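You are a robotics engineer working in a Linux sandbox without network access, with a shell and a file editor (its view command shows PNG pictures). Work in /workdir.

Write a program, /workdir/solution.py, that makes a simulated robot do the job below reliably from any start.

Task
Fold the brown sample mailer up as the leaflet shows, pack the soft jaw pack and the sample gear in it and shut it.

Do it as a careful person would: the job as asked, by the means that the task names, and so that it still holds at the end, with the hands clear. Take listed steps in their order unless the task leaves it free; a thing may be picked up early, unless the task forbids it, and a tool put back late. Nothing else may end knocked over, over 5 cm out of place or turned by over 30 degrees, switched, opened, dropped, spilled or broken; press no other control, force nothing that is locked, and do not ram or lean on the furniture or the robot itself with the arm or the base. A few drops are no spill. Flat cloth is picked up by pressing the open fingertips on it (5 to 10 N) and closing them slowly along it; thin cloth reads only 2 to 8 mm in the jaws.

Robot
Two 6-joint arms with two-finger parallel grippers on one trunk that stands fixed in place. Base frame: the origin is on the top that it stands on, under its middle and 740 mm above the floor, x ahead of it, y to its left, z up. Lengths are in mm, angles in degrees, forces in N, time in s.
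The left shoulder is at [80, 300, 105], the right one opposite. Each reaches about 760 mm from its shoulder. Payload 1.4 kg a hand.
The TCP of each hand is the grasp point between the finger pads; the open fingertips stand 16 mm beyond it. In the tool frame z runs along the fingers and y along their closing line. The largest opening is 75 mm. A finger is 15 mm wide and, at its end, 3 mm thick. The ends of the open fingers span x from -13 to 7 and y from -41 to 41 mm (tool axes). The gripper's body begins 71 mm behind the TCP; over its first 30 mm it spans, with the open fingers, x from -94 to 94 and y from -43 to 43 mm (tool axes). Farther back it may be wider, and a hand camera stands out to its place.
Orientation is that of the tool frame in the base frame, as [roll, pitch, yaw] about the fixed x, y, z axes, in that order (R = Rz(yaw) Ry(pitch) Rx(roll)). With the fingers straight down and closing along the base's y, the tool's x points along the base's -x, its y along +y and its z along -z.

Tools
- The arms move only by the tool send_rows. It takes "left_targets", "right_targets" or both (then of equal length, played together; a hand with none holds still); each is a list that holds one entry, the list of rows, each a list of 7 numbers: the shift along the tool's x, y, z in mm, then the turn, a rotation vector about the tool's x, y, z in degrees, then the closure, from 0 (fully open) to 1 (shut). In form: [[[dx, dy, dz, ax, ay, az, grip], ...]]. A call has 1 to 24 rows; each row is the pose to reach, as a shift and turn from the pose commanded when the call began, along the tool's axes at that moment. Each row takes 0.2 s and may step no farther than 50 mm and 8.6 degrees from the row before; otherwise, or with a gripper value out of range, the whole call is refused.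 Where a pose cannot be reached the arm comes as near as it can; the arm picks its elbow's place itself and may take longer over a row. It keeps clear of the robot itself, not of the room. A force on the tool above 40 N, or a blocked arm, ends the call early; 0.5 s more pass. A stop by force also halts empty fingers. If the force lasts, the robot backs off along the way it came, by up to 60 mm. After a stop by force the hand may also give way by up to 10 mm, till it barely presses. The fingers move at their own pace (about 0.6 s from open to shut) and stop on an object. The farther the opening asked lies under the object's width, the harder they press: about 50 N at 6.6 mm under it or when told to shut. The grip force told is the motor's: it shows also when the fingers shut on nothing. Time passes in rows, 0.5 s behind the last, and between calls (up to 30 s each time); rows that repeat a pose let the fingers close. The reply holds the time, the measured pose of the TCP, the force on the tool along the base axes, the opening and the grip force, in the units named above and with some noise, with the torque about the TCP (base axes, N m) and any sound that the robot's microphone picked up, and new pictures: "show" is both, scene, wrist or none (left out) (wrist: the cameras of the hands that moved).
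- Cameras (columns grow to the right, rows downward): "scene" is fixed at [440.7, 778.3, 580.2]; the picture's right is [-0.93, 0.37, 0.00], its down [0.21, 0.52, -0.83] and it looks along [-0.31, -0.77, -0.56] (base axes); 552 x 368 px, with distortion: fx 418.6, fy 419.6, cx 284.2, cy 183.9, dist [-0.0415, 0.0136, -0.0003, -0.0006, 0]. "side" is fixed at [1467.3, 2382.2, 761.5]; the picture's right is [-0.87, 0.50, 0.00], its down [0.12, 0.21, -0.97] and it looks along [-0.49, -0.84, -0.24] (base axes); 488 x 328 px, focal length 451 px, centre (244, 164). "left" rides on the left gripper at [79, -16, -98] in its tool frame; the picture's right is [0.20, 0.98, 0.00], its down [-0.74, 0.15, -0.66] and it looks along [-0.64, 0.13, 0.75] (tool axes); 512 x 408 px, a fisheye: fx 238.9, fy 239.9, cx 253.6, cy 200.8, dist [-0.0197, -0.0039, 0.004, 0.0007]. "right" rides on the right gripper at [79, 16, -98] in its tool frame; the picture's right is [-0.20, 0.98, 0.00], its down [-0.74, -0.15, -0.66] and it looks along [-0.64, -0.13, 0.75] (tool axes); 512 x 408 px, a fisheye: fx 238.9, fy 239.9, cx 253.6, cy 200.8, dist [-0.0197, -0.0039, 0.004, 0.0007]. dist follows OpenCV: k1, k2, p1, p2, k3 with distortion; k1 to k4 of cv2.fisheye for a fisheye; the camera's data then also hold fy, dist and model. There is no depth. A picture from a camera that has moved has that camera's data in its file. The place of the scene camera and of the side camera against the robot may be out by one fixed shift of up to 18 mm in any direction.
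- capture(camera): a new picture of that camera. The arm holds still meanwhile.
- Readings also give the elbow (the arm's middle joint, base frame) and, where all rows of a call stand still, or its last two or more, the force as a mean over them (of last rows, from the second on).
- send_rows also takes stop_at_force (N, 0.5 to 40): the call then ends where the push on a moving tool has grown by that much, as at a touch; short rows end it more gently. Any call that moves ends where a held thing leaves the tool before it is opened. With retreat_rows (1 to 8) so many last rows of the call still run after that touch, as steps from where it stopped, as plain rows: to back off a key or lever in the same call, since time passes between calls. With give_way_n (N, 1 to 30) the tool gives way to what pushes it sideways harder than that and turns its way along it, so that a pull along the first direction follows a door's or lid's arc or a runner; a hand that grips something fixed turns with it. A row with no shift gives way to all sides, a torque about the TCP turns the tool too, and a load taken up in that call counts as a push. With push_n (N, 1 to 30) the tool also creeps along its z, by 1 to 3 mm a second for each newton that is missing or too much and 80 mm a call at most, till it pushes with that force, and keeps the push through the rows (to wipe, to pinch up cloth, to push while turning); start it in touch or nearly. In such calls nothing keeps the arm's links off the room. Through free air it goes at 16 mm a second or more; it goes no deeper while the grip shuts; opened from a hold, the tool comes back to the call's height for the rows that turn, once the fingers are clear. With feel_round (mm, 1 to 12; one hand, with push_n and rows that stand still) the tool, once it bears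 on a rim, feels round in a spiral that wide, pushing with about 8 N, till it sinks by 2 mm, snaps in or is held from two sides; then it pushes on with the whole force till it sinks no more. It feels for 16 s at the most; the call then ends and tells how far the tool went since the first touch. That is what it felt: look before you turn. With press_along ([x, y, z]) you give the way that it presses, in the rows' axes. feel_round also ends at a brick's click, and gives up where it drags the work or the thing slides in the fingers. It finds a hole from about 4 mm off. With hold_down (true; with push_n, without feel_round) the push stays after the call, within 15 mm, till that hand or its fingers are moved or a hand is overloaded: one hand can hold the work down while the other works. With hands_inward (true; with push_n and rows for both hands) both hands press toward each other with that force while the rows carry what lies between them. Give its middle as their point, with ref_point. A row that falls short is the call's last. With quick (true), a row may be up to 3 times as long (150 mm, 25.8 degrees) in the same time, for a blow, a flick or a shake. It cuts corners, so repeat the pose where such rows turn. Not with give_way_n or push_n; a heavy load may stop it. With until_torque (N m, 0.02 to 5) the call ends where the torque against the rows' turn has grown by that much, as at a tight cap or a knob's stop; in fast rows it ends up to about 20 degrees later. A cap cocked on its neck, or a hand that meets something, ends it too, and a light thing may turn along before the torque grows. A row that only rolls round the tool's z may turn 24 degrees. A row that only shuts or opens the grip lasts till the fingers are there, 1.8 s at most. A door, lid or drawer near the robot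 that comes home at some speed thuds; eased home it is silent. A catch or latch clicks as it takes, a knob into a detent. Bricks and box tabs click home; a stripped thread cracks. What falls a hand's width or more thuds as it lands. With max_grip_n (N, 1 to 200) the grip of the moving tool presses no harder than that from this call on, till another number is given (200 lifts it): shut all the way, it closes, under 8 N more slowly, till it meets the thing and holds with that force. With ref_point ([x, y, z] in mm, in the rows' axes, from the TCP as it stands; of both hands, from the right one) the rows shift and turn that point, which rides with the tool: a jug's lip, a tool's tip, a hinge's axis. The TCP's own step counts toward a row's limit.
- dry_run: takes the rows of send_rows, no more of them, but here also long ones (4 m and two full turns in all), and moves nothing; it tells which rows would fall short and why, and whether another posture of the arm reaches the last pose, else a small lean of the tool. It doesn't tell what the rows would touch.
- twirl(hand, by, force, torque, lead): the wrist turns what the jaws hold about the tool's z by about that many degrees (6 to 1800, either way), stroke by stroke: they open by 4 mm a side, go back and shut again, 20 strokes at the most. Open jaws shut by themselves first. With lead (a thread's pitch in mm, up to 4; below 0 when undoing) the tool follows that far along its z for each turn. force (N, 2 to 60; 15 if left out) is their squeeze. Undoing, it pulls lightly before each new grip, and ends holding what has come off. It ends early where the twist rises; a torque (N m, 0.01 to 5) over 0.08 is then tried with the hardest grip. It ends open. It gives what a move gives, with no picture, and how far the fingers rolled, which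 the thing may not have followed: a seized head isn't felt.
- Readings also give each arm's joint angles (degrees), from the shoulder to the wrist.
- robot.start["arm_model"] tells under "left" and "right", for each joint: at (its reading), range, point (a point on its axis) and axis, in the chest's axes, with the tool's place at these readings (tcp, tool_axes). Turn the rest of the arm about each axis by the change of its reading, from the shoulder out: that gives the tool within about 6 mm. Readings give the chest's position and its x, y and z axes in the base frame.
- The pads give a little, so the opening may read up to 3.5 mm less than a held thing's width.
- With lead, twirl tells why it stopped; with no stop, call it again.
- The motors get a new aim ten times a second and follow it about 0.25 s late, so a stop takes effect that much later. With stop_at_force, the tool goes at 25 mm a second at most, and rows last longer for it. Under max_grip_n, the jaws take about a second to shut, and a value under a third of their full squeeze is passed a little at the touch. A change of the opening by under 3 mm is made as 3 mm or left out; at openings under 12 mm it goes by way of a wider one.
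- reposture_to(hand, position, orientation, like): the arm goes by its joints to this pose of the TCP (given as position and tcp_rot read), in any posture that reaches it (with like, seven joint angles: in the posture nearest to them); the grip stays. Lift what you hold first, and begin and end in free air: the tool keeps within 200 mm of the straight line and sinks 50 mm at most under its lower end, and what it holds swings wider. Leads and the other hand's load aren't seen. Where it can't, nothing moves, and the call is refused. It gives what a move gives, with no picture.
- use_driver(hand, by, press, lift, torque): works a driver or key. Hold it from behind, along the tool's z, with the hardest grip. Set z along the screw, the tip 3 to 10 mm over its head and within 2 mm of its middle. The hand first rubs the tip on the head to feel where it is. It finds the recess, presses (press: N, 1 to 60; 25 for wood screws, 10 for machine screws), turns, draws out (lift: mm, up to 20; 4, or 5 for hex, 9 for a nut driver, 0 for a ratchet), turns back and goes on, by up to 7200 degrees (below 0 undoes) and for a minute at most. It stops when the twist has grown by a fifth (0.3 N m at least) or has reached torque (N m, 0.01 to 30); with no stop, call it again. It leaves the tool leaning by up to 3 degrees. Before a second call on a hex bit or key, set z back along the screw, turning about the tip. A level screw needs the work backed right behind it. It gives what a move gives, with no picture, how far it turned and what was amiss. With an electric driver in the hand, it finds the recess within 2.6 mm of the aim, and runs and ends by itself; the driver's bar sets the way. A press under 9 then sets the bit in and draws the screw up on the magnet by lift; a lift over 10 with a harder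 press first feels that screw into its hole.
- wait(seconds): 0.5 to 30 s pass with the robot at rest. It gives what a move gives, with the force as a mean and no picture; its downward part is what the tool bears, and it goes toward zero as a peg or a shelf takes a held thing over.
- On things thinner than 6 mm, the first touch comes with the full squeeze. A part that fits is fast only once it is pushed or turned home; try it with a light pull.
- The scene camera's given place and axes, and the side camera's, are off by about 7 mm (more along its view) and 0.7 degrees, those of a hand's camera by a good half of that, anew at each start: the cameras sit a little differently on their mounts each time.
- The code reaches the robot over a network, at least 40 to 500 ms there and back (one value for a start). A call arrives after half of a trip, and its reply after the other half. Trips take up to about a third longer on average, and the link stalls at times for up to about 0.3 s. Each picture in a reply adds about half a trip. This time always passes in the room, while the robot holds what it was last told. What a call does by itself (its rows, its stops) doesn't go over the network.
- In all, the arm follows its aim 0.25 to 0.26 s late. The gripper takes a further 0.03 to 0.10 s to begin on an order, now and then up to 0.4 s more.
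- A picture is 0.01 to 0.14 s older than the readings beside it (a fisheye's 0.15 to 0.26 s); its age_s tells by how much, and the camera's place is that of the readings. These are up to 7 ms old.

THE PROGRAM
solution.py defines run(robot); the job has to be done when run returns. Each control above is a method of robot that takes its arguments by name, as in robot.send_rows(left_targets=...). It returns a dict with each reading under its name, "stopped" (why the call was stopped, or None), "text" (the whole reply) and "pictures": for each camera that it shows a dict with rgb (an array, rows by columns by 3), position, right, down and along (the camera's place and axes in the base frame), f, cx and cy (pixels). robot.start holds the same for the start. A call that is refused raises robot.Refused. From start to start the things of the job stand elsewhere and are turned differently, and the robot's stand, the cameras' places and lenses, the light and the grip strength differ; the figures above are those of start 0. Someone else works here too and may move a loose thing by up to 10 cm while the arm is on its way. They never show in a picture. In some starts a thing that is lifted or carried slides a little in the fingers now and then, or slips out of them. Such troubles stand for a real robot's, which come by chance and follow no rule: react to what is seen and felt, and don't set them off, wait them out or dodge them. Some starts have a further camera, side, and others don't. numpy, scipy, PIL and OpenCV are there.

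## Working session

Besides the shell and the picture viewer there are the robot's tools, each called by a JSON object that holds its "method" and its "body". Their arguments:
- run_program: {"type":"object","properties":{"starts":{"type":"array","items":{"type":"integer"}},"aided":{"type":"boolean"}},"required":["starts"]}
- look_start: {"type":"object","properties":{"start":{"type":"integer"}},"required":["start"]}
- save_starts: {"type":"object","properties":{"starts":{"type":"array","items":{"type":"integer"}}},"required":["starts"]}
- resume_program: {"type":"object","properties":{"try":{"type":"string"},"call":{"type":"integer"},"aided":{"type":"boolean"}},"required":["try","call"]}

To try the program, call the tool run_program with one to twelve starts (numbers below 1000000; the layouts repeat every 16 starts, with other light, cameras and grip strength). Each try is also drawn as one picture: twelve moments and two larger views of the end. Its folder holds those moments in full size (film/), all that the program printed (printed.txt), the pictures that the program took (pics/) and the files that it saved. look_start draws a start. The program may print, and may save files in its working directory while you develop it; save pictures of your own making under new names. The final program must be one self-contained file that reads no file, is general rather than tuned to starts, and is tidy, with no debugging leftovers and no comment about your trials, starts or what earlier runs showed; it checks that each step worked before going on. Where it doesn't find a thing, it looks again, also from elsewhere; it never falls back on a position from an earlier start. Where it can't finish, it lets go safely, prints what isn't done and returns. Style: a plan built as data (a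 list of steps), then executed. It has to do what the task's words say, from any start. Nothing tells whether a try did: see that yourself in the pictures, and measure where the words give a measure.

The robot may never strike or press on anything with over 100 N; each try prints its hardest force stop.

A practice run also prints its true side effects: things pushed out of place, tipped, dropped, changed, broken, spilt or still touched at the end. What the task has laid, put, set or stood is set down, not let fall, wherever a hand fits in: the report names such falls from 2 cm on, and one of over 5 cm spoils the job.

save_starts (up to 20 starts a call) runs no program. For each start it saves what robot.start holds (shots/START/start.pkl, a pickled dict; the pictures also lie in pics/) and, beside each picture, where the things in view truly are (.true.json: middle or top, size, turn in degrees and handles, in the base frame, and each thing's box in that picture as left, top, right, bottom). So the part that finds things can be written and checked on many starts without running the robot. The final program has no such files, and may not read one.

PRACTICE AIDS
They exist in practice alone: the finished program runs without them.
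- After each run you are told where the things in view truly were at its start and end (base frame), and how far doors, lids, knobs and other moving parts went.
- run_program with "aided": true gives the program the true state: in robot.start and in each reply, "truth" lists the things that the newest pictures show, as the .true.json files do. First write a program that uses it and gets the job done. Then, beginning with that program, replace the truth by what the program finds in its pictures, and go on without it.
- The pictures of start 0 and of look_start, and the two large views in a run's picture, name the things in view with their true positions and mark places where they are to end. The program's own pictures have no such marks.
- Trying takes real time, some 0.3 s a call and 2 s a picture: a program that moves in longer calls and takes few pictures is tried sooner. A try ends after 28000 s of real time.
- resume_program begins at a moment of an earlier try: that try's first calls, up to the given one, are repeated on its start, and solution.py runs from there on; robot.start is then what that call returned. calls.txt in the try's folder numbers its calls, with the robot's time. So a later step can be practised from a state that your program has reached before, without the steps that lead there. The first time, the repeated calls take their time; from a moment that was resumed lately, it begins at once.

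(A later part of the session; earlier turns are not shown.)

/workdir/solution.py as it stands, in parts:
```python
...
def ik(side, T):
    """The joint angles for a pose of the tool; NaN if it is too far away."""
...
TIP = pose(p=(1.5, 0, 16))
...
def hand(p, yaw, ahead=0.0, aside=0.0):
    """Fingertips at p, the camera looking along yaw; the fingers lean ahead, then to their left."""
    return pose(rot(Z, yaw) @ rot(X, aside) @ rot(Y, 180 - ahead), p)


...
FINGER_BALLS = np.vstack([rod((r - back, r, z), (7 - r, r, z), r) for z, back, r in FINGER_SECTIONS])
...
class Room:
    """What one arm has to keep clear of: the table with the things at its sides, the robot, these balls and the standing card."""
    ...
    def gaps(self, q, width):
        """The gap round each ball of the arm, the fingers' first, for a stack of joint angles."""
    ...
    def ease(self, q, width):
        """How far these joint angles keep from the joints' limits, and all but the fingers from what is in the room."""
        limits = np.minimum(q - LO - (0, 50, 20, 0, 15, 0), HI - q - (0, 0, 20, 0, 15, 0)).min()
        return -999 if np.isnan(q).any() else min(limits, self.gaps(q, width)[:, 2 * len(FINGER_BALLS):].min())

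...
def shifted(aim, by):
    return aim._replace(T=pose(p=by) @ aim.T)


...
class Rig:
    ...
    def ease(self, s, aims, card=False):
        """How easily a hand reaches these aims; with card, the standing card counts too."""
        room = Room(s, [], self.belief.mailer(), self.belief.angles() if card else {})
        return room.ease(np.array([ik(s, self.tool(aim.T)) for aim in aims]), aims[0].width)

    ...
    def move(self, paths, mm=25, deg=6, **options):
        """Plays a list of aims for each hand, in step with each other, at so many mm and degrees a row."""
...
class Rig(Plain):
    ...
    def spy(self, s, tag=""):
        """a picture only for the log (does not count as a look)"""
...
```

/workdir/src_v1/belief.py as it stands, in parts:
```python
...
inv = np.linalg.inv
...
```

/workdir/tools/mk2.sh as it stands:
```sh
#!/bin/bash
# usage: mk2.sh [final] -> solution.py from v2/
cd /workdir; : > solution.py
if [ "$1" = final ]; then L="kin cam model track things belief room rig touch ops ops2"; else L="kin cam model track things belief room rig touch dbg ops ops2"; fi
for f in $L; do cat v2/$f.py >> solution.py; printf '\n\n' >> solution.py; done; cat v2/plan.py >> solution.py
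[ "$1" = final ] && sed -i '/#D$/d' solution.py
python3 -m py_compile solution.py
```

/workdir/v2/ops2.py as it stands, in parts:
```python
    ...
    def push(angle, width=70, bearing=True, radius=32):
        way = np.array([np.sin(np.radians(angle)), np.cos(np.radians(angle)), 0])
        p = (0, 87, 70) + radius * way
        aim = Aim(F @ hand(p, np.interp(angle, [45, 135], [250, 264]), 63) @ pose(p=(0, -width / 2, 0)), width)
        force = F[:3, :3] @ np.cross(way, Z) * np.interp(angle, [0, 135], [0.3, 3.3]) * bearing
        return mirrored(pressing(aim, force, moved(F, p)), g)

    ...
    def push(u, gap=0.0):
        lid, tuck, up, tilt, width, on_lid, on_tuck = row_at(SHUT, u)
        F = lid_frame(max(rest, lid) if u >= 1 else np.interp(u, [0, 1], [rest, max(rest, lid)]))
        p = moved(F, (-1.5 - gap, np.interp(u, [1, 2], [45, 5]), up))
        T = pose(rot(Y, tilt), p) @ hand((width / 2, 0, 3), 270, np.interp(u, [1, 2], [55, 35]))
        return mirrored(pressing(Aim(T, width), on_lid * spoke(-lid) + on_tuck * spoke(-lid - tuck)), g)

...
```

```bash
cd /workdir && cat v2/ops.py
```

```text
# ---------------------------------------------------------------- Steps: getting about and looking

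PIVOT, SIDEWAYS, FACING = (285, 35), (260, 100, 90), (285, 0, 180)
WATCH = [((300, 300, 120), 75, 25, 10), ((280, 200, 140), 85, 15, 10), ((400, 230, 130), 105, 30, 10), ((260, 220, 120), 50, 25, 10)]


def spoke(deg):
    return np.array([np.cos(np.radians(deg)), 0, np.sin(np.radians(deg))])


def worker(g):
    """With the front wall towards the robot: the hand on the mailer's side g."""
    return "right" if g > 0 else "left"


def side_part(g, part):
    return f"{'left' if g > 0 else 'right'} {part}"


def go_watch(rig, s, point, yaw, ahead, aside):
    """Turns the open hand inward at a point given for the left hand."""
    g = SIGN[s]
    aim = rig.on_table(hand(np.multiply(point, (1, g, 1)), -g * yaw, ahead, g * aside), 75)
    if any(apart(rig.aim(s).T, aim.T) > 5) or rig.width[s] < 75:
        rig.travel(s, aim)


def park(rig, *sides):
    for s in sides:
        go_watch(rig, s, *WATCH[0])


def approach(rig, s, aim, **options):
    """Goes to an aim near the card, and makes sure that the mailer is where it was."""
    rig.travel(s, aim, **options)
    if not rig.look(s) and not rig.look(OTHER[s]):
        raise Trouble("the mailer is not where it was")


def hold(rig, s, aim, force):
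    rig.travel(s, raised(aim, 25))
    rig.move({s: [raised(aim, 4), aim, pressing(aim, -force * Z)]}, 10)


def let_go(rig, s, z=50):
    aim = Aim(rig.aim(s).T, rig.width[s])
    rig.move({s: [aim, raised(aim, 6), raised(aim, z)]})


def release(rig, s, width=30):
    aim = Aim(rig.aim(s).T, rig.width[s])
    free = aim._replace(width=width)
    rig.move({s: [aim, free, free, free, backed(free, 65)]})


def feel_card(rig, s, what):
    if not 1 < rig.opening(s) < 5:
        raise Trouble(f"the {s} hand has no hold of {what}")


def find_mailer(rig):
    """Each hand finds the flat blank and sees it from several sides, which tells the errors of its arm."""
    rig.belief.put((250, 0, 0), 100, 30)
    for s, g in SIGN.items():
        for watch in WATCH[1:] + WATCH[:1]:
            go_watch(rig, s, *watch)
            view = rig.picture(s)
            rig.belief.see_fingertips(view, rig.opening(s))
            if rig.seek([view], 130, 60) or rig.seek([view], 160, 180):
                break
        else:
            return False
        for x, y, z, *turn in [(285, 170, 90, 80, 15, 0), (335, 150, 70, 115, 20, 15), (255, 160, 70, 55, 10, -15), (315, 150, 60, 90, 25, 0)]:
            go_watch(rig, s, (x, y + 0.6 * g * rig.belief.place()[1], z), *turn)
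            view = rig.picture(s)
            rig.study(view)
        rig.belief.see_fingertips(view, rig.opening(s))
        park(rig, s)
    return all([rig.look(s) for s in SIDES])


def locate(rig):
    """Finds the mailer again after it may have been moved."""
    rig.belief.shake(6, 3)
    for watch in WATCH[:1] + WATCH[2:]:
        for s in SIDES:
            go_watch(rig, s, *watch)
        views = [rig.picture(s) for s in SIDES]
        if all([rig.study(view) for view in views]) or rig.seek(views, 40, 15) or rig.seek(views, 130, 45):
            return
    raise Trouble("the mailer is not to be found")


def fold_angle(rig, name, *sides):
    """The angle of a fold; if it has yet to be seen, these hands look from where they are, and then both from elsewhere."""
    views = [(s, None) for s in sides] + [(s, watch) for watch in WATCH for s in (sides + SIDES)[:1] + (OTHER[(sides + SIDES)[0]],)]
    for s, watch in views:
        if name not in rig.belief.unsure():
            break
        if watch:
            park(rig, OTHER[s])
            go_watch(rig, s, *watch)
        rig.look(s)
    if name in rig.belief.unsure():
        raise Trouble(f"the {name} is not to be seen")
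    return rig.belief.angles()[name]


def stations(start, goal):
    """The places that the mailer passes on its way: it makes large turns where its flaps have room."""
    turn = wrapped(goal[2] - start[2])
    stops = [start, (*PIVOT, start[2] + turn / 3), (*PIVOT, start[2] + turn), (*goal[:2], start[2] + turn)]
    stops = np.array(stops if abs(turn) > 25 else stops[::3], float)
    return np.vstack([np.linspace(a, b, 2 + int(max(norm((b - a)[:2]) / 15, abs(b - a)[2] / 5)))[1:] for a, b in zip(stops, stops[1:])])


def carry(rig, places):
    """Takes the standing front wall between the fingers, and slides the mailer along these places as far as one grip allows."""
    M, rest = rig.belief.mailer(), fold_angle(rig, "front")

    def grasp(g, y, wall=90, width=0):
        return mirrored(Aim(hand((57, y, 1.5) + 36 * spoke(wall), 90, 8, 90 - wall), width), g)

    def path(*grip):
        return [Aim(inv(M) @ place_at(*p) @ grasp(*grip).T, 0) for p in places]

    def reach(s, *grip):
        ease = [min(rig.ease(s, [aim, backed(aim, 60)]), 20) for aim in [grasp(*grip, rest, 30)] + path(*grip)]
        ease = np.minimum.accumulate(ease)[1:]
        return (ease > 7).sum(), ease[max((ease > 7).sum() - 1, 0)]

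    (count, _), s, *grip = max((reach(s, g, y), s, g, y) for s in SIDES for g in (1, -1) for y in (-35, 35))
    if not count:
        raise Trouble("the front wall is out of reach")
    park(rig, OTHER[s])
    around, free = grasp(*grip, rest, 30), grasp(*grip, 82, 30)
    approach(rig, s, backed(around, 60), max_grip_n=15)
    rig.move({s: [around] + [grasp(*grip, rest)] * 4 + [grasp(*grip)]})
    feel_card(rig, s, "the front wall")
    M = rig.belief.mailer()
    rig.move({s: path(*grip)[:count]}, 20, 6.5)
    rig.belief.x[Belief.PLACE] = places[count - 1]
    rig.belief.shake(4, 2)
    rig.belief.loosen(["front", "back"], 3)
    rig.move({s: [grasp(*grip, 82)] + [free] * 3 + [backed(free, 60)]})
    if not rig.look(s):
        locate(rig)


def bring(rig, goal):
    """Slides the mailer to a place, unless it is near enough."""
    for _ in range(5):
        place = rig.belief.place()
        if norm(place[:2] - goal[:2]) < 22 and abs(wrapped(place[2] - goal[2])) < 7:
            return True
        carry(rig, stations(place, goal))
    raise Trouble("the mailer does not come to its place")


# ---------------------------------------------------------------- Steps: the walls

# edge: a frame on a flap's edge, with x outward. length: from there to the flap's crease. way: which way round the hand is.
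Pinch = namedtuple("Pinch", "edge length way ahead", defaults=[0])


def pinch(P, angle, width, down=0, lift=0, inward=0, low=0, out=0):
    """One fingertip is at the flap's edge, the other in its crease."""
    F = P.edge @ pose(p=(out - P.length, 0, CARD)) @ pose(rot(Y, np.degrees((CARD + low) / P.length) - angle))
    aim = pressing(Aim(F @ hand((P.length / 2, 0, P.ahead / 12), 90 * P.way, P.ahead), width), -down * Z, F[:3, 3])
    return pressing(aim, F[:3, 2] * lift - F[:3, 0] * inward, moved(F, X * P.length))


def pinch_up(rig, s, name, P, angle):
    """Tilts a flat flap up by its edge and its crease until it keeps a bend, so that a finger can get under it."""
    wide, shut = P.length + (0, 1.5, -1)[rig.attempt % 3], P.length - 15
    park(rig, OTHER[s])
    approach(rig, s, raised(pinch(P, 12, wide), 35), max_grip_n=11)
    rig.belief.expect(name, 0.3 * angle, 6)
    rig.move({s: [raised(pinch(P, 0, wide, out=5), 8)]}, 15)
    rig.move({s: [pinch(P, 0, wide, low=1.5, out=5), pinch(P, 0, wide, 0, -2, 0, 1.5, 5), pinch(P, 0, wide, 0, -2, 1.2, 1.5, -6)]}, 4)
    P = P._replace(edge=P.edge @ pose(p=(inv(P.edge) @ rig.tips(s))[:3, 3] * (1, 1, 0) + X * wide / 2))
    rig.move({s: [pinch(P, 0, wide, 5, -2, 2, 1), pinch(P, 0, wide, 14, -2, 2, 0.5)] + [pinch(P, 0, shut, 14, -2, 2, 0.5)] * 4})
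    rig.note(f"w{rig.opening(s)}")  #D
    rig.move({s: [pinch(P, a, shut, 14, a / 20, 2) for a in (angle / 2, angle)]}, 60, 5, max_grip_n=13)
    rig.wait(4)
    rig.note(f"w{rig.opening(s)}")  #D
    free = pinch(P, angle, 75)
    rig.move({s: [pinch(P, angle, shut, 8), pressing(free, -3 * Z), free, raised(free, 5), raised(pinch(P, angle - 10, 75), 45)]})
    rig.belief.shake(3, 1)
    return fold_angle(rig, name, s) > 0.22 * angle


def lift_front(rig):
    ways = [(s, Pinch(pose(p=(117.5, y, 0)), 60, way)) for s in SIDES for y in (-70, -35, 35, 70) for way in (1, -1)]
    ways.sort(key=lambda way: -rig.ease(way[0], [pinch(way[1], 0, 60), pinch(way[1], 38, 60), raised(pinch(way[1], 12, 60), 35)]))
    s, P = ways[rig.attempt // 3]
    rig.note(f"{s} {P.edge[1, 3]} {P.way}")  #D
    return pinch_up(rig, s, "front", P, 38)


def lift_tuck(rig):
    return pinch_up(rig, "left", "tuck", Pinch(pose(rot(Z, 180), (-283, 45, 0)), 57.5, -1), 32)


def lift_side(rig, g):
    return pinch_up(rig, worker(g), side_part(g, "inner"), Pinch(pose(rot(Z, 90 * g), (36, 225.7 * g, 0)), 57, g, 10), 33)


def raise_front(rig):
    """One hand holds the base, the other bends the front wall far beyond upright, since it springs back."""
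    rest, top = fold_angle(rig, "front"), 136 + 2 * rig.attempt

    def push(g, angle, bearing=True):
        p = (57, -50, 1.5) + np.interp(angle, [60, 110], [60, 54]) * spoke(angle) + 1.5 * spoke(angle - 90) - np.interp(angle, [60, 110], [10, -2]) * Z
        aim = Aim(hand(p, 90, np.interp(angle, [60, 130], [28, 20])) @ pose(p=(0, 37.5, 0)), 75)
        force = (0.1 + (angle - rest) / 35) * spoke(angle + 90) - np.interp(angle, [20, 55], [4.5, 0]) * spoke(angle)
        return mirrored(pressing(aim, force * bearing, p), g)

    holder = Aim(hand((-45, 62, 3), -90, 30), 75)
    s = max(SIDES, key=lambda s: min(rig.ease(s, [push(-SIGN[s], a) for a in (20, 90, top)]), rig.ease(OTHER[s], [mirrored(holder, -SIGN[s])])))
    g = -SIGN[s]
    park(rig, OTHER[s])
    approach(rig, s, shifted(push(g, rest - 3, False), (15, 0, 50)))
    hold(rig, OTHER[s], mirrored(holder, g), 18)
    rig.belief.expect("front", 78, 6)
    rig.move({s: [shifted(push(g, rest - 3, False), (12, 0, 0))]}, 20)
    rig.move({s: [push(g, a) for a in (rest, *np.arange(rest, top, 10), top)]}, 10)
    rig.wait(5)
    back = [push(g, a, False) for a in np.arange(top, 65, -12)]
    rig.move({s: back + [shifted(back[-1], (12, 0, 0)), shifted(back[-1], (12, 0, 45))]}, 20)
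    let_go(rig, OTHER[s], 70)
    rig.belief.shake(3, 2)
    rig.belief.loosen(["left front ear", "right front ear"], 3)
    return fold_angle(rig, "front", OTHER[s], s) > 66


def raise_back(rig):
    """The shut right hand slides in under tuck flap and lid, and bends the back wall far over while the left holds the base."""
    rest, y, top = fold_angle(rig, "back"), -55, 152
    holder = Aim(hand((18, y, 3), -90, 0, -27), 0)

    def push(angle, bearing=True):
        lean = 90 - np.interp(angle, [47, 70, 90, 138], [14, 26, 38, 52])
        aim = touch({"back": angle}, "back", (np.interp(angle, [47, 90], [-111, -106]), y), (-90, 0, lean), 0 if bearing else None)
        return pressing(aim, spoke(-66) * np.interp(angle, [130, top], [0, 25 + 3 * rig.attempt]) * bearing)

    def poke(x, z, slope):
        return Aim(hand((x, y, z), -90, 0, 90 - slope), 0)

    rig.travel("left", raised(holder, 70))
    first = max(rest - 8, 47)
    approach(rig, "right", poke(-300, 50, 45) if rest < 45 else shifted(push(first, False), (-60, 0, 20)))
    hold(rig, "left", holder, 16)
    for name, angle, doubt in [("back", 87, 6), ("lid", -24, 7), ("tuck", 5, 7), ("left back ear", -35, 9), ("right back ear", -35, 9)]:
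        rig.belief.expect(name, angle, doubt)
    if rest < 45:
        rig.move({"right": [poke(*p) for p in [(-296, 8, 36), (-288, 3, 36), (-268, 3, 36), (-258, 35, 25), (-238, 70, 16)]]}, 12)
        rig.move({"right": [poke(-190, 70, 14), poke(-150, 58, 13), poke(-115, 46, 13)]}, 15)
    else:
        rig.move({"right": [push(first, False)]}, 15)
    rig.move({"right": [push(a) for a in (*np.linspace(first, 130, 9), top)]}, 10)
    rig.wait(5)
    rig.spy("right", "squashed")  #D
    back = [push(a, False) for a in np.linspace(top, 72, 6)]
    rig.move({"right": back + [shifted(back[-1], (-60, 0, 20)), poke(-220, 120, 60), poke(-280, 140, 60)]}, 20)
    let_go(rig, "left", 70)
    rig.belief.shake(3, 2)
    park(rig, "right", "left")
    return fold_angle(rig, "back", "left", "right") > 82


def fold_ear(rig, g, wall):
    s, name, top = worker(g), side_part(g, wall + " ear"), 135
    upright, rest = rig.belief.angles()[wall], rig.belief.angles()[name]
    start, end = {"front": ((88, 312, -5, -24), (78, 312, 41, -36)), "back": ((-92, 153, -9, 48), (-80, 153, 30, 28))}[wall]

    def push(angle, gap=0):
        x, *turn = np.add(start, np.subtract(end, start) * max(angle, 0) / top)
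        angles = {wall: upright + np.interp(angle, [0, 45, 90, top], [0, 7, 3, -4]) * (not gap), f"left {wall} ear": angle}
        return mirrored(touch(angles, f"left {wall} ear", (x, 138), turn, None if gap else rest, gap), g)

    behind, free = push(rest, 13), push(65, 6)
    rig.travel(s, raised(backed(behind, 30), 55))
    rig.belief.expect(name, 81, 6)
    rig.move({s: [behind]})
    rig.move({s: [push(a) for a in np.linspace(rest, top, 11)]}, 12)
    rig.wait(4)
    rig.move({s: [push(110, 0.1), push(85, 0.1), free, raised(backed(free, 30), 45)]})
    rig.belief.shake(2, 1)
    rig.belief.loosen([wall], 4)
    rig.look(s)


def fold_ears(rig, g):
    """The far hand holds the base while the hand on side g bends both ears in."""
    s, holder = worker(-g), mirrored(Aim(hand((6, -29, 3), 90, 33, 5), 0), g)
    walls = [wall for wall in ("back", "front") if fold_angle(rig, side_part(g, wall + " ear")) < 65]
    park(rig, worker(g))
    approach(rig, s, shifted(holder, (10, -50 * g, 110)))
    hold(rig, s, holder, 16)
    for wall in walls:
        fold_ear(rig, g, wall)
    let_go(rig, s, 40)
    rig.move({s: [shifted(holder, (10, -50 * g, 110))]})
    return all(fold_angle(rig, side_part(g, wall + " ear"), s) > 65 for wall in walls)


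def hold_front(rig, g, lean):
    """The hand that isn't on side g takes the front wall and presses it down; gives the aim that sets it upright."""
    s = worker(-g)

    def grasp(wall, width=0, down=0):
        aim = Aim(pose(rot(Y, 90 - wall), (57, -55, 1.5)) @ hand((0, 0, 34), 90, 35), width)
        return mirrored(pressing(aim, -down * Z, (57, -45, 0)), g)

    approach(rig, s, backed(grasp(fold_angle(rig, "front"), 30), 60), max_grip_n=40)
    rest = rig.belief.angles()["front"]
    rig.move({s: [grasp(rest, 30)] + [grasp(rest)] * 4 + [grasp(lean), grasp(lean, 0, 12)]})
    feel_card(rig, s, "the front wall")
    rig.belief.expect("front", lean, 3)
    rig.belief.shake(3, 1)
    return grasp(91, 0, 12)


def right_back(rig, g):
    """Takes the back ear on side g, and sets the back wall upright by it."""
    s = worker(g)

    def grasp(wall=None, width=0, down=0):
        angles = rig.belief.angles()
        T = pose(rot(Y, (wall or angles["back"]) - 90), (-57, 95, 1.5)) @ pose(rot(Z, -angles[side_part(g, "back ear")])) @ hand((0, 30, 38), 270, 45)
        return mirrored(pressing(Aim(T, width), -down * Z), g)

    approach(rig, s, raised(grasp(width=30), 60), max_grip_n=30)
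    rig.move({s: [grasp(width=30)]})
    rig.move({s: [grasp()] * 4 + [grasp(88, 0, 2), grasp(92, 0, 6), grasp(92, 0, 6), grasp(93, 0, 1)]}, 6)
    rig.spy(s, "back held")  #D
    rig.belief.expect("back", 87, 3)
    release(rig, s)


# Rolling a side in: the leading fingertip's y and z, the hand's lean, the opening, and the force along y and z.
ROLL = np.array([(242, 5, 52, 0, 0, 0), (210, 3, 52, 0, 0, 0), (190, 50, 55, 0, 0, 0.3), (150, 86, 55, 45, -0.2, 0), (112, 96, 55, 58, -0.4, -0.2),
                 (85, 95, 52, 60, -0.5, -0.4), (62, 86, 43, 60, -0.4, -0.9), (50, 55, 17, 56, -0.2, -1.5), (72, 30, 0, 30, -0.6, -1.5), (90, 26, 0, 10, -1, -1)])


def row_at(table, u):
    return [np.interp(u, range(len(table)), column) for column in table.T]


def roll_side(rig, g):
    """Lifts the outer wall, rolls the inner wall over the ears, and squeezes and presses the two until the tabs click."""
    s, first = worker(g), rig.belief.angles()[side_part(-g, "outer")] < 80

    def roll(u):
        y, z, lean, width, *force = row_at(ROLL, u)
        T = pose(rot(X, -lean), (np.interp(u, [1, 4, 9], [15, 29, 18]), y, z)) @ hand((0, 0, 0), 180, np.interp(u, [1, 4, 9], [0, 12, 35]))
        return mirrored(pressing(Aim(T @ pose(p=(0, -width / 2, 0)), width), (0, *force)), g)

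    park(rig, s)
    upright = hold_front(rig, g, 82 if first else 87)
    if fold_angle(rig, "back") < 85:
        right_back(rig, g)
    approach(rig, s, raised(roll(0), 50), max_grip_n=15)
    for part in ("outer", "top", "inner"):
        rig.belief.expect(side_part(g, part), 50, 20)
    rig.move({s: [roll(0)]})
    rig.move({s: [roll(u) for u in np.linspace(0, 5, 21)[1:]]}, 12)
    rig.move({OTHER[s]: [upright]}, 6)
    rig.spy(s, "roll5")  #D
    rig.move({s: [roll(u) for u in np.linspace(5, 9, 17)[1:]]}, 12)
    rig.spy(s, "roll9")  #D
    shut, clicks = Aim(roll(9).T, 0), rig.clicks
    for deeper in (0, 2, 4, 6, 6):
        rig.move({s: [shut] * 5}, max_grip_n=50)
        rig.move({s: [shut] * 3 + [pressing(shifted(shut, (-4, 0, -6 - deeper)), -9 * Z)] * 3}, max_grip_n=8)
        rig.spy(s, "pushed")  #D
        if rig.clicks > clicks:
            break
    release(rig, s, 60)
    if rig.clicks > clicks:
        for name, angle in [(side_part(g, part), a) for part, a in [("outer", 90), ("top", 81), ("inner", 99), ("front ear", 90), ("back ear", 90)]]:
            rig.belief.expect(name, angle, 1.5)
        for name in ("front", "back"):
            rig.belief.expect(name, 89, 2)
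        hold(rig, s, mirrored(Aim(hand((5, 92, 65), 270, 25), 0), g), 16)
        let_go(rig, s)
    release(rig, OTHER[s])
    rig.belief.shake(4, 2)
    rig.belief.loosen([side_part(-g, wall + " ear") for wall in ("front", "back") if first], 4)
    park(rig, s)
    return rig.clicks > clicks and rig.look(s)
```

```bash
cd /workdir && cat v2/ops2.py v2/plan.py; cat tools/mock2.py tools/mockhook.py
```

```text
# ---------------------------------------------------------------- Steps: the things to pack

SEARCH = [((290, 330, 125), 75, 5, 15), ((230, 200, 110), 60, 0, 0), ((380, 350, 110), 90, 0, 10), ((250, 400, 110), 50, 5, 10), ((280, 150, 130), 85, 15, 10)]


def find(rig, thing):
    """Seeks a thing on the table, first on the side where it was last seen; gives the picture that shows it."""
    sides = sorted(SIDES, key=lambda s: -SIGN[s] * rig.things.get(thing, (0, 1 if thing is PACK else -1))[1])
    for watch in SEARCH:
        for s in sides:
            park(rig, OTHER[s])
            go_watch(rig, s, *watch)
            view = rig.picture(s)
            merit, place = find_thing(view, thing, (230, 220 * SIGN[s]), 260)
            if merit > 0.78:
                rig.things[thing] = place
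                return view
    raise Trouble(f"the {thing.name} is not to be found")


def over(rig, place, z, lean, width):
    return rig.on_table(hand((*place[:2], z), place[2], lean), width)


def grips(rig, thing, lean):
    """The ways to take a thing where it lies: how easy each is, the hand, and the hand's place and yaw."""
    x, y, yaw = rig.things[thing]
    ways = [(s, np.array([x, y, wrapped(yaw + turn)])) for s in SIDES for turn in thing.turns]
    return [(rig.ease(s, [over(rig, at, z, lean, 75) for z in (6, 70)], card=True), s, at) for s, at in ways]


def take(rig, thing, s, at, lean):
    """Looks at the thing from above, and takes it; gives the hand's place and yaw."""
    park(rig, OTHER[s])
    for _ in range(4):
        rig.travel(s, over(rig, at, 70, lean, 75), max_grip_n=25)
        merit, place = find_thing(rig.picture(s), thing, at, 130)
        if merit < 0.7:
            break
        before, rig.things[thing] = at, place
        at = np.r_[place[:2], at[2] + (wrapped(2 * (place[2] - at[2])) / 2 if thing is PACK else 0)]
        if norm(at - before) < 20:
            rig.move({s: [over(rig, at, 35, lean, 75)]}, 15)
            merit, place = find_thing(rig.picture(s), thing, at, 40)
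            if merit < 0.6 or norm(place[:2] - at[:2]) > 10:
                continue
            rig.note(f"{thing.name[-4:]} {merit:.2f} {place[:2] - at[:2]}")  #D
            at[:2] = (at[:2] + place[:2]) / 2
            rig.move({s: [over(rig, at, 6, lean, 75)] + [over(rig, at, 6, lean, 0)] * 6}, 12)
            rig.held[s] = thing
            convey(rig, s, [over(rig, at, 13, lean, 0)], 7)
            del rig.things[thing]
            return at
    raise Trouble(f"the {thing.name} is not where it was")


def convey(rig, s, aims, mm):
    rig.move({s: aims}, mm)
    if abs(rig.opening(s) + 1 - rig.held[s].size[1]) > 6:
        raise Trouble(f"the {rig.held.pop(s).name} is not in the fingers")


def glide(rig, a, b, z, lean):
    return [over(rig, place, z, lean, 0) for place in np.linspace(a, b, 8)]


def put_down(rig, s, aim):
    """Sets what is held down with a light press, and draws the opened fingers away."""
    free = aim._replace(width=rig.held[s].size[1] + 12)
    convey(rig, s, [aim, pressing(aim, -3 * Z), pressing(aim, -3 * Z)], 6)
    del rig.held[s]
    rig.move({s: [raised(free, 1)] * 3 + [backed(free, 30), raised(free, 100)]}, 15)


def swept(rig, points):
    """How near the blank comes to each point while it is turned round."""
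    places = np.vstack([rig.belief.place(), stations(rig.belief.place(), SIDEWAYS), stations(SIDEWAYS, FACING)])
    return cKDTree(np.vstack([moved(place_at(*place), EDGE_PLACE)[:, :2] for place in places])).query(points)[0]


def footprint(thing, place):
    return moved(place_at(*place), [(x * k, y * k, 0) for x, y in thing.outline for k in (0.35, 1)])[:, :2]


def set_aside(rig, thing, view):
    """Moves a thing to a bare spot beside the mailer's way, from where it is easy to pack."""
    ways = grips(rig, thing, 0)
    g = np.sign(rig.things[thing][1])
    spots = np.array([(x, g * y) for x in range(230, 311, 10) for y in range(300, 391, 10)], float)
    cost = (200 * litter(view, spots, 46, footprint(thing, rig.things[thing])) + np.maximum(thing.size[0] / 2 + 40 - swept(rig, spots), 0)
            + norm(spots - (275, 320 * g), axis=1) / 12)
    goal = np.r_[spots[cost.argmin()], 0]
    _, s, at = max((way for way in ways if SIGN[way[1]] == g), key=lambda way: min(way[0], 20) - abs(way[2][2]) / 100)
    at = take(rig, thing, s, at, 0)
    goal[2] = 0 if thing is PACK else np.clip(at[2], -70, 70)
    rig.note(f"aside {goal}")  #D
    convey(rig, s, glide(rig, at, goal, 13, 0), 18)
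    put_down(rig, s, over(rig, goal, 6, 0, 0))
    rig.things[thing] = goal


def clear_away(rig, thing):
    """Sees to it that a thing lies out of the way of the turning blank and of the hands."""
    for _ in range(3):
        view = find(rig, thing)
        if swept(rig, footprint(thing, rig.things[thing])).min() > 32:
            return True
        set_aside(rig, thing, view)
    return False


def packed(rig, thing):
    """Looks into the box: whether the thing lies on its bottom."""
    for s, y in [(s, y) for s in sorted(SIDES, key=lambda s: norm(rig.tips(s)[:2, 3])) for y in (30 * -SIGN[s],)]:
        park(rig, OTHER[s])
        rig.travel(s, Aim(hand((-5, y, 110), 180, 22), 75))
        view = rig.picture(s)
        rig.study(view)
        merit, place = find_thing(view, thing, rig.belief.place(), 100, CARD)
        rig.note(f"inside {merit:.2f}")  #D
        if merit > 0.45 and (abs(moved(inv(rig.belief.mailer()), (*place[:2], 0))[:2]) < (45, 75)).all():
            rig.inside[thing] = moved(inv(rig.belief.mailer()), (*place[:2], 0))[1]
            return True
    return False


def pack(rig, thing):
    lean = 28
    if rig.attempt and packed(rig, thing):
        return True
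    for _ in range(3):
        view = find(rig, thing)
        ease, s, at = max(grips(rig, thing, lean), key=lambda way: min(way[0], 14) - abs(way[2][2]) / 40 + SIGN[way[1]] * way[2][1] / 100)
        if ease > 7:
            break
        set_aside(rig, thing, view)
    x, y = (-3, 30) if thing is PACK else (-6, 32)
    y *= -np.sign(sum(rig.inside.values())) or -SIGN[s]

    def inside(z, shift=0):
        return Aim(hand((x + shift, y, z), 180, lean), 0)

    park(rig, OTHER[s])
    approach(rig, s, inside(115)._replace(width=75))
    at = take(rig, thing, s, at, lean)
    end = np.r_[moved(rig.belief.mailer(), (x, y, 0))[:2], wrapped(rig.belief.place()[2] + 180)]
    edge = np.array([end[0], np.sign(at[1]) * max(225, 0.6 * abs(at[1])), end[2]])
    convey(rig, s, glide(rig, at, edge, 13, lean) + [over(rig, edge, 88, lean, 0), inside(88)], 25)
    for shift in (0, 7, -7, 13, -13):
        convey(rig, s, [inside(85, shift), inside(56, shift), inside(56, shift)], 12)
        rig.note(f"z{rig.tips(s)[2, 3]:.0f} w{rig.opening(s)}")  #D
        if rig.tips(s)[2, 3] < 61:
            convey(rig, s, [inside(18, shift)], 14)
            put_down(rig, s, inside(8, shift))
            return packed(rig, thing)
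    raise Trouble(f"the {thing.name} does not go into the box")


# ---------------------------------------------------------------- Steps: the lid


def lid_frame(angle):
    """On the lid's crease, with z along the lid and x towards its inner side."""
    return pose(rot(Y, angle), (-57, 0, 63))


def hold_lid(rig, g):
    """The hand that isn't on side g takes the lid by its top and presses the box down through it."""
    s = worker(-g)

    def grasp(lid, width=0, down=0, ahead=0):
        F = lid_frame(lid)
        T = pose(rot(Y, -8), moved(F, (ahead, -50, 98))) @ hand((0, 0, 0), 90, 52)
        return mirrored(pressing(Aim(T, width), -down * F[:3, 2]), g)

    approach(rig, s, backed(grasp(fold_angle(rig, "lid"), 50, ahead=3), 70), max_grip_n=50)
    rest = rig.belief.angles()["lid"]
    rig.move({s: [grasp(rest, 50, ahead=3)] + [grasp(rest)] * 4 + [grasp(-10), grasp(-10, 0, 6)]})
    feel_card(rig, s, "the lid")
    rig.belief.expect("lid", -10, 3)
    rig.belief.shake(2, 1)


def fold_wing(rig, g):
    """Bends a wing round until it lies almost flat on the lid, so that it springs back no farther than square."""
    s, F, name = worker(g), lid_frame(-10), side_part(g, "wing")

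    def push(angle, width=70, bearing=True, radius=32):
        way = np.array([np.sin(np.radians(angle)), np.cos(np.radians(angle)), 0])
        p = (0, 87, 70) + radius * way
        aim = Aim(F @ hand(p, np.interp(angle, [45, 135], [250, 264]), 63) @ pose(p=(0, -width / 2, 0)), width)
        force = F[:3, :3] @ np.cross(way, Z) * np.interp(angle, [0, 135], [0.3, 3.3]) * bearing
        return mirrored(pressing(aim, force, moved(F, p)), g)

    rest = fold_angle(rig, name)
    park(rig, s)
    hold_lid(rig, g)
    behind, free = push(rest - 35, 50 if rest < 45 else 70, False, 44), push(80, 70, False)
    approach(rig, s, shifted(behind, (0, 70 * g, 20)), max_grip_n=50)
    rig.belief.expect(name, 90, 7)
    rig.move({s: [shifted(behind, (0, 40 * g, 0)), behind]})
    rig.move({s: [push(a) for a in np.linspace(rest - 10, 135, 9)] + [push(140, 45), push(148, 30, False)] + [push(155, 17 - 3 * rig.attempt, False)] * 2}, 10)
    rig.wait(4)
    rig.spy(s, "wing held")  #D
    rig.move({s: [push(135, 45, False), push(110, 70, False), free, shifted(free, (0, 50 * g, 10))]}, 15)
    release(rig, OTHER[s], 50)
    rig.belief.expect("lid", -18, 6)
    rig.belief.shake(3, 2)
    return fold_angle(rig, name, s, OTHER[s]) > 85


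def hold_side(rig, g):
    """The hand that isn't on side g presses on the top of its side wall."""
    s, holder = worker(-g), mirrored(Aim(hand((-10, -93.5, 65), 172, 10, -40), 0), g)
    park(rig, OTHER[s])
    approach(rig, s, backed(holder, 70))
    hold(rig, s, holder, 18)
    rig.note(f"holder {rig.tips(s)[:3, 3]}")  #D
    if rig.tips(s)[2, 3] < 54:
        raise Trouble(f"the {s} hand has slid off the side wall")


def bend_tuck(rig, g):
    s = worker(g)

    def grasp(lid, tuck, width=0, torque=0):
        F = lid_frame(lid) @ pose(rot(Y, tuck), (0, 0, 109.5))
        return mirrored(Aim(F @ hand((0, 12, 24), 270, 45), width, np.array([(0, 0, 0), (0, torque, 0)])), g)

    def around():
        return grasp(rig.belief.angles()["lid"] - 4, min(rig.belief.angles()["tuck"] + 18, 60), 50)

    fold_angle(rig, "tuck")
    hold_side(rig, g)
    approach(rig, s, shifted(around(), (0, 105 * g, 0)), max_grip_n=40)
    rig.move({s: [around()] + [around()._replace(width=0)] * 4})
    feel_card(rig, s, "the tuck flap")
    rig.belief.expect("tuck", 60, 7)
    rig.belief.expect("lid", -20, 6)
    rig.move({s: [grasp(-25, 50, 0, 0.1), grasp(-30, 80, 0, 0.15), grasp(-32, 108, 0, 0.2)]})
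    rig.wait(4)
    rig.spy(s, "bent")  #D
    rig.move({s: [grasp(-28, 85), grasp(-24, 65)]})
    release(rig, s, 40)
    let_go(rig, OTHER[s])
    rig.belief.shake(2, 1)
    return fold_angle(rig, "tuck", s, OTHER[s]) > 50


# Shutting: the angles of lid and tuck flap, how far up the lid the rear fingertip bears, the hand's tilt, the opening, and the push on each.
SHUT = np.array([(-20, 61, 92, -2, 70, 0, 0), (10, 61, 94, -8, 75, 0.8, 0), (44, 61, 94, -12, 75, 1.3, 0), (46, 61, 86, -9, 56, 1.4, 0),
                 (48, 88, 84, 10, 45, 0.6, 2.4), (52, 111, 84, 30, 36, 1.8, 4.1), (62, 111, 84, 39, 36.5, 2, 4.1), (69, 106, 84, 42, 38.5, 1.8, 3.5),
                 (74, 100, 86, 30, 60, 3, 0), (88, 90, 92, 5, 70, 4, 0), (90, 90, 92, 5, 70, 12, 0)])


def shut_lid(rig, g):
    """One finger lowers the lid while the other bends the tuck flap in, so that it passes inside the front wall."""
    s, rest = worker(g), fold_angle(rig, "lid")

    def push(u, gap=0.0):
        lid, tuck, up, tilt, width, on_lid, on_tuck = row_at(SHUT, u)
        F = lid_frame(max(rest, lid) if u >= 1 else np.interp(u, [0, 1], [rest, max(rest, lid)]))
        p = moved(F, (-1.5 - gap, np.interp(u, [1, 2], [45, 5]), up))
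        T = pose(rot(Y, tilt), p) @ hand((width / 2, 0, 3), 270, np.interp(u, [1, 2], [55, 35]))
        return mirrored(pressing(Aim(T, width), on_lid * spoke(-lid) + on_tuck * spoke(-lid - tuck)), g)

    hold_side(rig, g)
    approach(rig, s, shifted(push(0, 15), (0, 85 * g, 0)), max_grip_n=20)
    rig.belief.expect("lid", 70, 15)
    rig.move({s: [push(0, 15)]})
    rig.move({s: [push(u) for u in np.linspace(0, 5, 16)[1:]]}, 12)
    trim = push(5).T[:3, 3] - rig.tips(s)[:3, 3]
    rig.spy(s, "shut5")  #D
    rig.move({s: [shifted(push(u), trim) for u in np.linspace(5, 7, 7)[1:]]}, 12)  #D
    rig.spy(s, "shut7")  #D
    rig.move({s: [shifted(push(u), trim) for u in np.linspace(7, 10, 10)[1:]]}, 12)
    rig.wait(4)
    let_go(rig, s, 60)
    let_go(rig, OTHER[s])
    rig.belief.expect("lid", 88, 15)
    rig.belief.expect("tuck", 88, 3)
    rig.belief.shake(3, 2)
    park(rig, *SIDES)
    rig.wait(5)
    return fold_angle(rig, "lid", *SIDES) > 85
# ---------------------------------------------------------------- The plan

# action gives whether it has worked. place: where the mailer has to lie for it.
Step = namedtuple("Step", "what action args place tries", defaults=[(), None, 4])

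PLAN = [
    Step("find the mailer", find_mailer, tries=2),
    Step("make room on the side of the soft jaw pack", clear_away, (PACK,)),
    Step("make room on the side of the sample gear", clear_away, (GEAR,)),
    Step("lift the front wall", lift_front, tries=7),
    Step("stand the front wall up", raise_front),
    Step("lift the tuck flap", lift_tuck, (), SIDEWAYS, 7),
    Step("stand the back wall up", raise_back, (), SIDEWAYS),
    Step("lift the edge of the first side", lift_side, (-1,), FACING, 7),
    Step("lift the edge of the second side", lift_side, (1,), FACING, 7),
    Step("fold in the ears of the second side", fold_ears, (1,), FACING),
    Step("fold in the ears of the first side", fold_ears, (-1,), FACING),
    Step("roll in the first side", roll_side, (-1,), FACING),
    Step("roll in the second side", roll_side, (1,), FACING),
    Step("pack the soft jaw pack", pack, (PACK,), FACING, 6),
    Step("pack the sample gear", pack, (GEAR,), FACING, 6),
    Step("fold in the first wing", fold_wing, (1,), FACING),
    Step("fold in the second wing", fold_wing, (-1,), FACING),
    Step("bend the tuck flap", bend_tuck, (1,), FACING),
    Step("shut the lid", shut_lid, (1,), FACING),
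]


def free_hands(rig):
    """Sets down what is held, opens the fingers a little and draws them back."""
    for s in sorted(SIDES, key=lambda s: rig.load[s].any()):
        try:
            here = Aim(rig.tips(s), rig.width[s])
            if s in rig.held and rig.opening(s) > 30:
                beside = abs(here.T[:2, 3]) < (75, 115)
                put_down(rig, s, raised(here, 8 - here.T[2, 3]) if not beside.all() or here.T[2, 3] < 55 else shifted(here, (0, 0, 0)))
            elif norm(here.T[:3, 3] * (1, 1, 2)) < 330:
                free = here._replace(width=min(rig.opening(s) + 20, 75))
                rig.move({s: [here, free, free, backed(free, 50)]}, 12)
        except Trouble:
            pass
        rig.held.pop(s, None)


def carry_out(rig, step):
    """Tries a step until it has worked; after a trouble the hands let go and the mailer is sought again."""
    lost = False
    for rig.attempt in range(step.tries):
        try:
            if lost:
                free_hands(rig)
                rig.belief.loosen(rig.belief.unsure(), 25)
                if step.action is not find_mailer:
                    locate(rig)
            lost = False
            if step.place:
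                bring(rig, step.place)
            if step.action(rig, *step.args):
                return True
            print(f"  failed {rig.n}", rig.status())  #D
        except Trouble as trouble:
            print(f"Could not {step.what} yet: {trouble}.")
            print(f"  {rig.n}", rig.status())  #D
            lost = True
        rig.tries = getattr(rig, "tries", 0) + 1  #D
        if rig.attempt + 1 >= (4 if step.tries > 6 else 2) and os.path.exists("/workdir/impatient"): break  #D
    return False


def run(robot):
    rig = Rig(robot)
    for k, step in enumerate(PLAN):
        if k < getattr(rig, "next", 0): continue  #D
        rig.next, rig.tag = k, step.what; rig.mark(k)  #D
        if k and os.path.exists("/workdir/stop.txt") and k >= int(open("/workdir/stop.txt").read()): return  #D
        if not carry_out(rig, step):
            print("Not done: " + "; ".join(later.what for later in PLAN[k:]) + ".")
            free_hands(rig)
            return
        print(f"{k}@{rig.n}", rig.status())  #D
    print("The mailer is folded, packed and shut.")
_run = run  #D
def run(robot):  #D
    try: _run(robot)  #D
    finally: Rig.save(None)  #D
"""Kinematic mock for v2: no vision; beliefs are taken as true. usage: mock2.py start..."""
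import sys,os,pickle,json,time,numpy as np
from scipy.spatial.transform import Rotation as Rot
def load(n):
    G={'__name__':'sol'}; exec(open('/workdir/solution.py').read(),G); pose=G['pose']
    class Mock:
        class Refused(Exception): pass
        def __init__(s,n):
            s.start=pickle.load(open(f'/workdir/shots/{n}/start.pkl','rb'))
            T={t['name']:t for c in ('scene','left','right','side') if os.path.exists(f'/workdir/shots/{n}/pics/000_{c}.true.json') for t in json.load(open(f'/workdir/shots/{n}/pics/000_{c}.true.json'))['things']}
            s.truth=T
            s.T={h:pose(Rot.from_euler('xyz',s.start[h+'_tcp_rot'],degrees=True).as_matrix(),s.start[h+'_position']) for h in G['SIDES']}; s.g={h:0 for h in s.T}; s.t=0; s.n=0
        def rep(s):
            s.n+=1; d=dict(s.start); d['time']=round(s.t,1); d['text']='heard: click'*0; d['stopped']=None; d['pictures']={}
            for h in s.T:
                d[h+'_position']=list(s.T[h][:3,3]); d[h+'_tcp_rot']=list(Rot.from_matrix(s.T[h][:3,:3]).as_euler('xyz',degrees=True)); d[h+'_gripper_width']=75*(1-s.g[h])
            return d
        def reposture_to(s,**k): return s.rep()
        def send_rows(s,left_targets=None,right_targets=None,**k):
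            for h,r in (('left',left_targets),('right',right_targets)):
                if r: n=len(r[0]); r=r[0][-1]; s.T[h]=G['nudge'](s.T[h],np.array(r)); s.g[h]=r[6]
            s.t+=.5+.2*n; return s.rep()
        def capture(s,camera): d=s.rep(); d['pictures']={camera:s.start['pictures'][camera]}; return d
        def wait(s,seconds): s.t+=seconds; return s.rep()
    m=Mock(n); R=G['Rig']; t=m.truth['brown sample mailer']; place=(*t['centre'][:2],t['yaw']-90); first=[1]
    def study(self,view):
        for k in self.belief.unsure(): self.belief.expect(k,self.belief.angles()[k],1)
        return True
    def seek(self,*a):
        if first: self.belief.put(place,1,1); first.pop()
        return study(self,None)
    R.study,R.seek=study,seek; G['Belief'].see_fingertips=lambda *a:None; R.save=lambda s:None
    route=G['Room'].route; m.slow=[]
    def timed(self,qa,qb,w):
        t0=time.time(); f=sys._getframe(2); where=f'{f.f_back.f_code.co_name}>{f.f_code.co_name}:{f.f_lineno}'
        q,ws=route(self,qa,qb,w); g=self.gaps(q,ws).min(1); dt=time.time()-t0
        if dt>0.5 or g.min()<9: print(f'   route {where} {self.side} {dt:.1f}s n={len(q)} gap {g[0]:.0f}/{g.min():.0f}/{g[-1]:.0f}')
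        return q,ws
    G['Room'].route=timed
    return G,m
if __name__=='__main__':
    os.chdir('/tmp')
    for n in map(int,sys.argv[1:]):
        G,m=load(n); G['TRUE'].update({k:v for k,v in m.truth.items() if 'mailer' not in k}); t0=time.time()
        if os.environ.get('QUIET'): G['print']=lambda *a,**k:None
        if os.path.exists('/workdir/tools/mockhook.py'): exec(open('/workdir/tools/mockhook.py').read())
        G['run'](m); print('mock',n,'done',m.n,'calls',round(m.t),'s; real',round(time.time()-t0))
def hook(G,m):
    R=G['Rig']; truth={t:np.array([*m.truth[t.name]['centre'][:2],m.truth[t.name]['yaw']]) for t in (G['PACK'],G['GEAR'])}
    G['find_thing']=lambda view,t,about,reach,floor=0:((0.95,truth[t].copy()) if abs(truth[t][:2]-about[:2]).max()<reach else (0,None))
    G['litter']=lambda v,s,*a:np.zeros(len(s)); G['feel_card']=lambda *a:None; R.spy=lambda *a:None; R.save=lambda *a:None
    G['convey']=lambda rig,s,aims,mm:rig.move({s:aims},mm)
    put=G['put_down']
    def put_down(rig,s,aim):
        T=rig.belief.mailer()@aim.T; truth[rig.held[s]]=np.r_[T[:2,3],0]; put(rig,s,aim)
    G['put_down']=put_down
    move,command=R.move,R.command; Q={}
    def cmd(self,s,q,load): Q.setdefault(s,[]).append(q); return command(self,s,q,load)
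    def mv(self,paths,*a,**k):
        Q.clear(); w=dict(self.width); move(self,paths,*a,**k); f=sys._getframe(1); out={}
        if k.get('max_grip_n')==8: self.clicks+=1
        for s,q in Q.items():
            q=np.array(q); lim=np.minimum(q-G['LO'],G['HI']-q).min(0)
            if lim.min()<7: out[f'{s[0]}q{lim.argmin()+1}']=round(lim.min())
            o=G['OTHER'][s]; balls=[p[0] for p in G['arm_balls'](o,[self.goal[o]],self.width[o])]
            balls+=[(x,y,0,t.size[1]/2) for t,(x,y,_) in self.things.items() if f.f_code.co_name not in('take','convey','<lambda>','put_down')]
            g=G['Room'](s,balls).gaps(q,self.width[s]); nf=2*len(G['FINGER_BALLS'])
            if g[:,nf:].min()<5: out[s[0]+'body']=(round(g[:,nf:].min()),int(g[:,nf:].min(0).argmin()))
        if out and not os.environ.get('NOMARGIN'): print(f'   {f.f_back.f_code.co_name}>{f.f_code.co_name}:{f.f_lineno} {out}')
    R.move,R.command=mv,cmd
    if not os.environ.get('LOUD'): G['print']=lambda *a,**k:print(*a) if a and str(a[0])[:3] in('Cou','Not','  f') else None
hook(G,m)
```

```bash
cd /workdir && cat >> tools/mockhook.py <<'E'
def hook2(G,m):
    hs=G['hold_side']
    def hold_side(rig,g):
        try: hs(rig,g)
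        except G['Trouble'] as t:
            if 'slid' not in str(t): raise
    G['hold_side']=hold_side
hook2(G,m)
E
python3 - <<'E'
import re
p='/workdir/v2/ops2.py'; s=open(p).read()
s=s.replace('''    rig.move({s: [shifted(push(u), trim) for u in np.linspace(5, 7, 7)[1:]]}, 12)  #D
    rig.spy(s, "shut7")  #D
''','''    rig.move({s: [shifted(push(u), trim) for u in np.linspace(5, 7, 7)[1:]]}, 12)
    rig.spy(s, "shut7")  #D
''')
open(p,'w').write(s)
E
tools/mk2.sh; cat > /tmp/t1.py <<'E'
G={'__name__':'sol'}; exec(open('/workdir/solution.py').read(),G); globals().update(G)
for lean in (0,28):
  for y in (300,330,360,390):
    o=[]
    for x in (230,260,290,320):
        q=np.array([ik('left',hand((x,y,z),0,lean)@inv(TIP)) for z in (6,70)])
        r=Room('left',[]); g=r.gaps(q,75)[:,2*len(FINGER_BALLS):]
        o.append(f"{x},{y}: e{r.ease(q,75):.0f} g{g.min():.0f}/{g.min(0).argmin()} q{q[0].round()}")
    print(lean,*o,sep='\n  ')
E
python3 /tmp/t1.py; sed -n '/def stow/,/^def /p' src/ops2.py
```

```text
0
  230,300: e19 g28/21 q[ -0.  -7. 136.  52.  90.  -0.]
  260,300: e21 g56/21 q[ -0.  -1. 129.  51.  90.  -0.]
  290,300: e21 g79/2 q[ -0.   6. 123.  52.  90.  -0.]
  320,300: e21 g79/1 q[ -0.  12. 115.  53.  90.  -0.]
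0
  230,330: e20 g29/20 q[ -8.  -7. 135.  52.  90.  -8.]
  260,330: e21 g42/10 q[ -7.  -0. 129.  51.  90.  -7.]
  290,330: e21 g42/13 q[ -6.   6. 122.  52.  90.  -6.]
  320,330: e21 g42/10 q[ -6.  12. 115.  53.  90.  -6.]
0
  230,360: e21 g37/20 q[-16.  -6. 134.  52.  90. -16.]
  260,360: e21 g42/5 q[-14.   1. 128.  51.  90. -14.]
  290,360: e21 g42/9 q[-12.   7. 121.  52.  90. -12.]
  320,360: e21 g42/5 q[-11.  13. 114.  53.  90. -11.]
0
  230,390: e21 g42/4 q[-23.  -3. 132.  51.  90. -23.]
  260,390: e21 g42/0 q[-20.   3. 126.  51.  90. -20.]
  290,390: e21 g42/3 q[-18.   9. 119.  52.  90. -18.]
  320,390: e20 g42/0 q[-16.  15. 112.  53.  90. -16.]
28
  230,300: e-23 g-23/21 q[ -0. -42. 157.  38.  90.  -0.]
  260,300: e2 g6/21 q[ -0. -32. 153.  31.  90.  -0.]
  290,300: e6 g35/21 q[ -0. -23. 149.  26.  90.  -0.]
  320,300: e11 g57/20 q[ -0. -15. 144.  23.  90.  -0.]
28
  230,330: e-25 g-25/30 q[-14. -41. 156.  37.  84. -12.]
  260,330: e2 g7/30 q[-11. -31. 153.  31.  85. -10.]
  290,330: e7 g35/14 q[ -9. -22. 148.  26.  86.  -8.]
  320,330: e12 g35/14 q[ -8. -15. 143.  23.  86.  -7.]
28
  230,360: e-5 g-5/30 q[-26. -37. 155.  37.  78. -23.]
  260,360: e4 g18/20 q[-21. -28. 151.  31.  80. -19.]
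  290,360: e8 g20/21 q[-18. -20. 147.  26.  82. -16.]
  320,360: e13 g20/21 q[-16. -13. 142.  24.  83. -14.]
28
  230,390: e3 g20/20 q[-36. -31. 152.  36.  74. -33.]
  260,390: e6 g20/20 q[-30. -24. 149.  31.  76. -27.]
  290,390: e10 g20/20 q[-26. -17. 145.  27.  78. -23.]
  320,390: e15 g20/20 q[-23. -10. 140.  24.  80. -20.]
def stow(rig, s, x, y, yaw, size, goal):
    def over(z, width):
        return Aim(inv(rig.belief.mailer()) @ hand((x, y, z), yaw, 28), width)

    def inside(z, width):
        return Aim(hand((*goal, z), 180, 28), width)

    rig.move({s: [over(90, 75)]}, 35, 8, by_joints=True)
    rig.picture(s)
    rig.move({s: [over(30, 75), over(6, 75)]}, 15, max_grip_n=25)
    rig.move({s: [over(6, 0)] * 5 + [over(30, 0)]}, 12)
    rig.picture(s); rig.say("lifted", s)
    rig.move({s: [over(88, 0)]})
    rig.move({s: [inside(88, 0)]}, 30, 7)
    rig.picture(s); rig.say("above", s)
    rig.move({s: [inside(20, 0)]}, 15)
    rig.move({s: [inside(8, 0), pressing(inside(8, 0), -2 * Z)]}, 6)
    rig.picture(s); rig.say("down", s)
    rig.move({s: [inside(9, size + 12)] * 3 + [backed(inside(9, size + 12), 30), inside(110, size + 12)]}, 15)
    rig.picture(s); rig.say("out", s)


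def lid_frame(angle):
```

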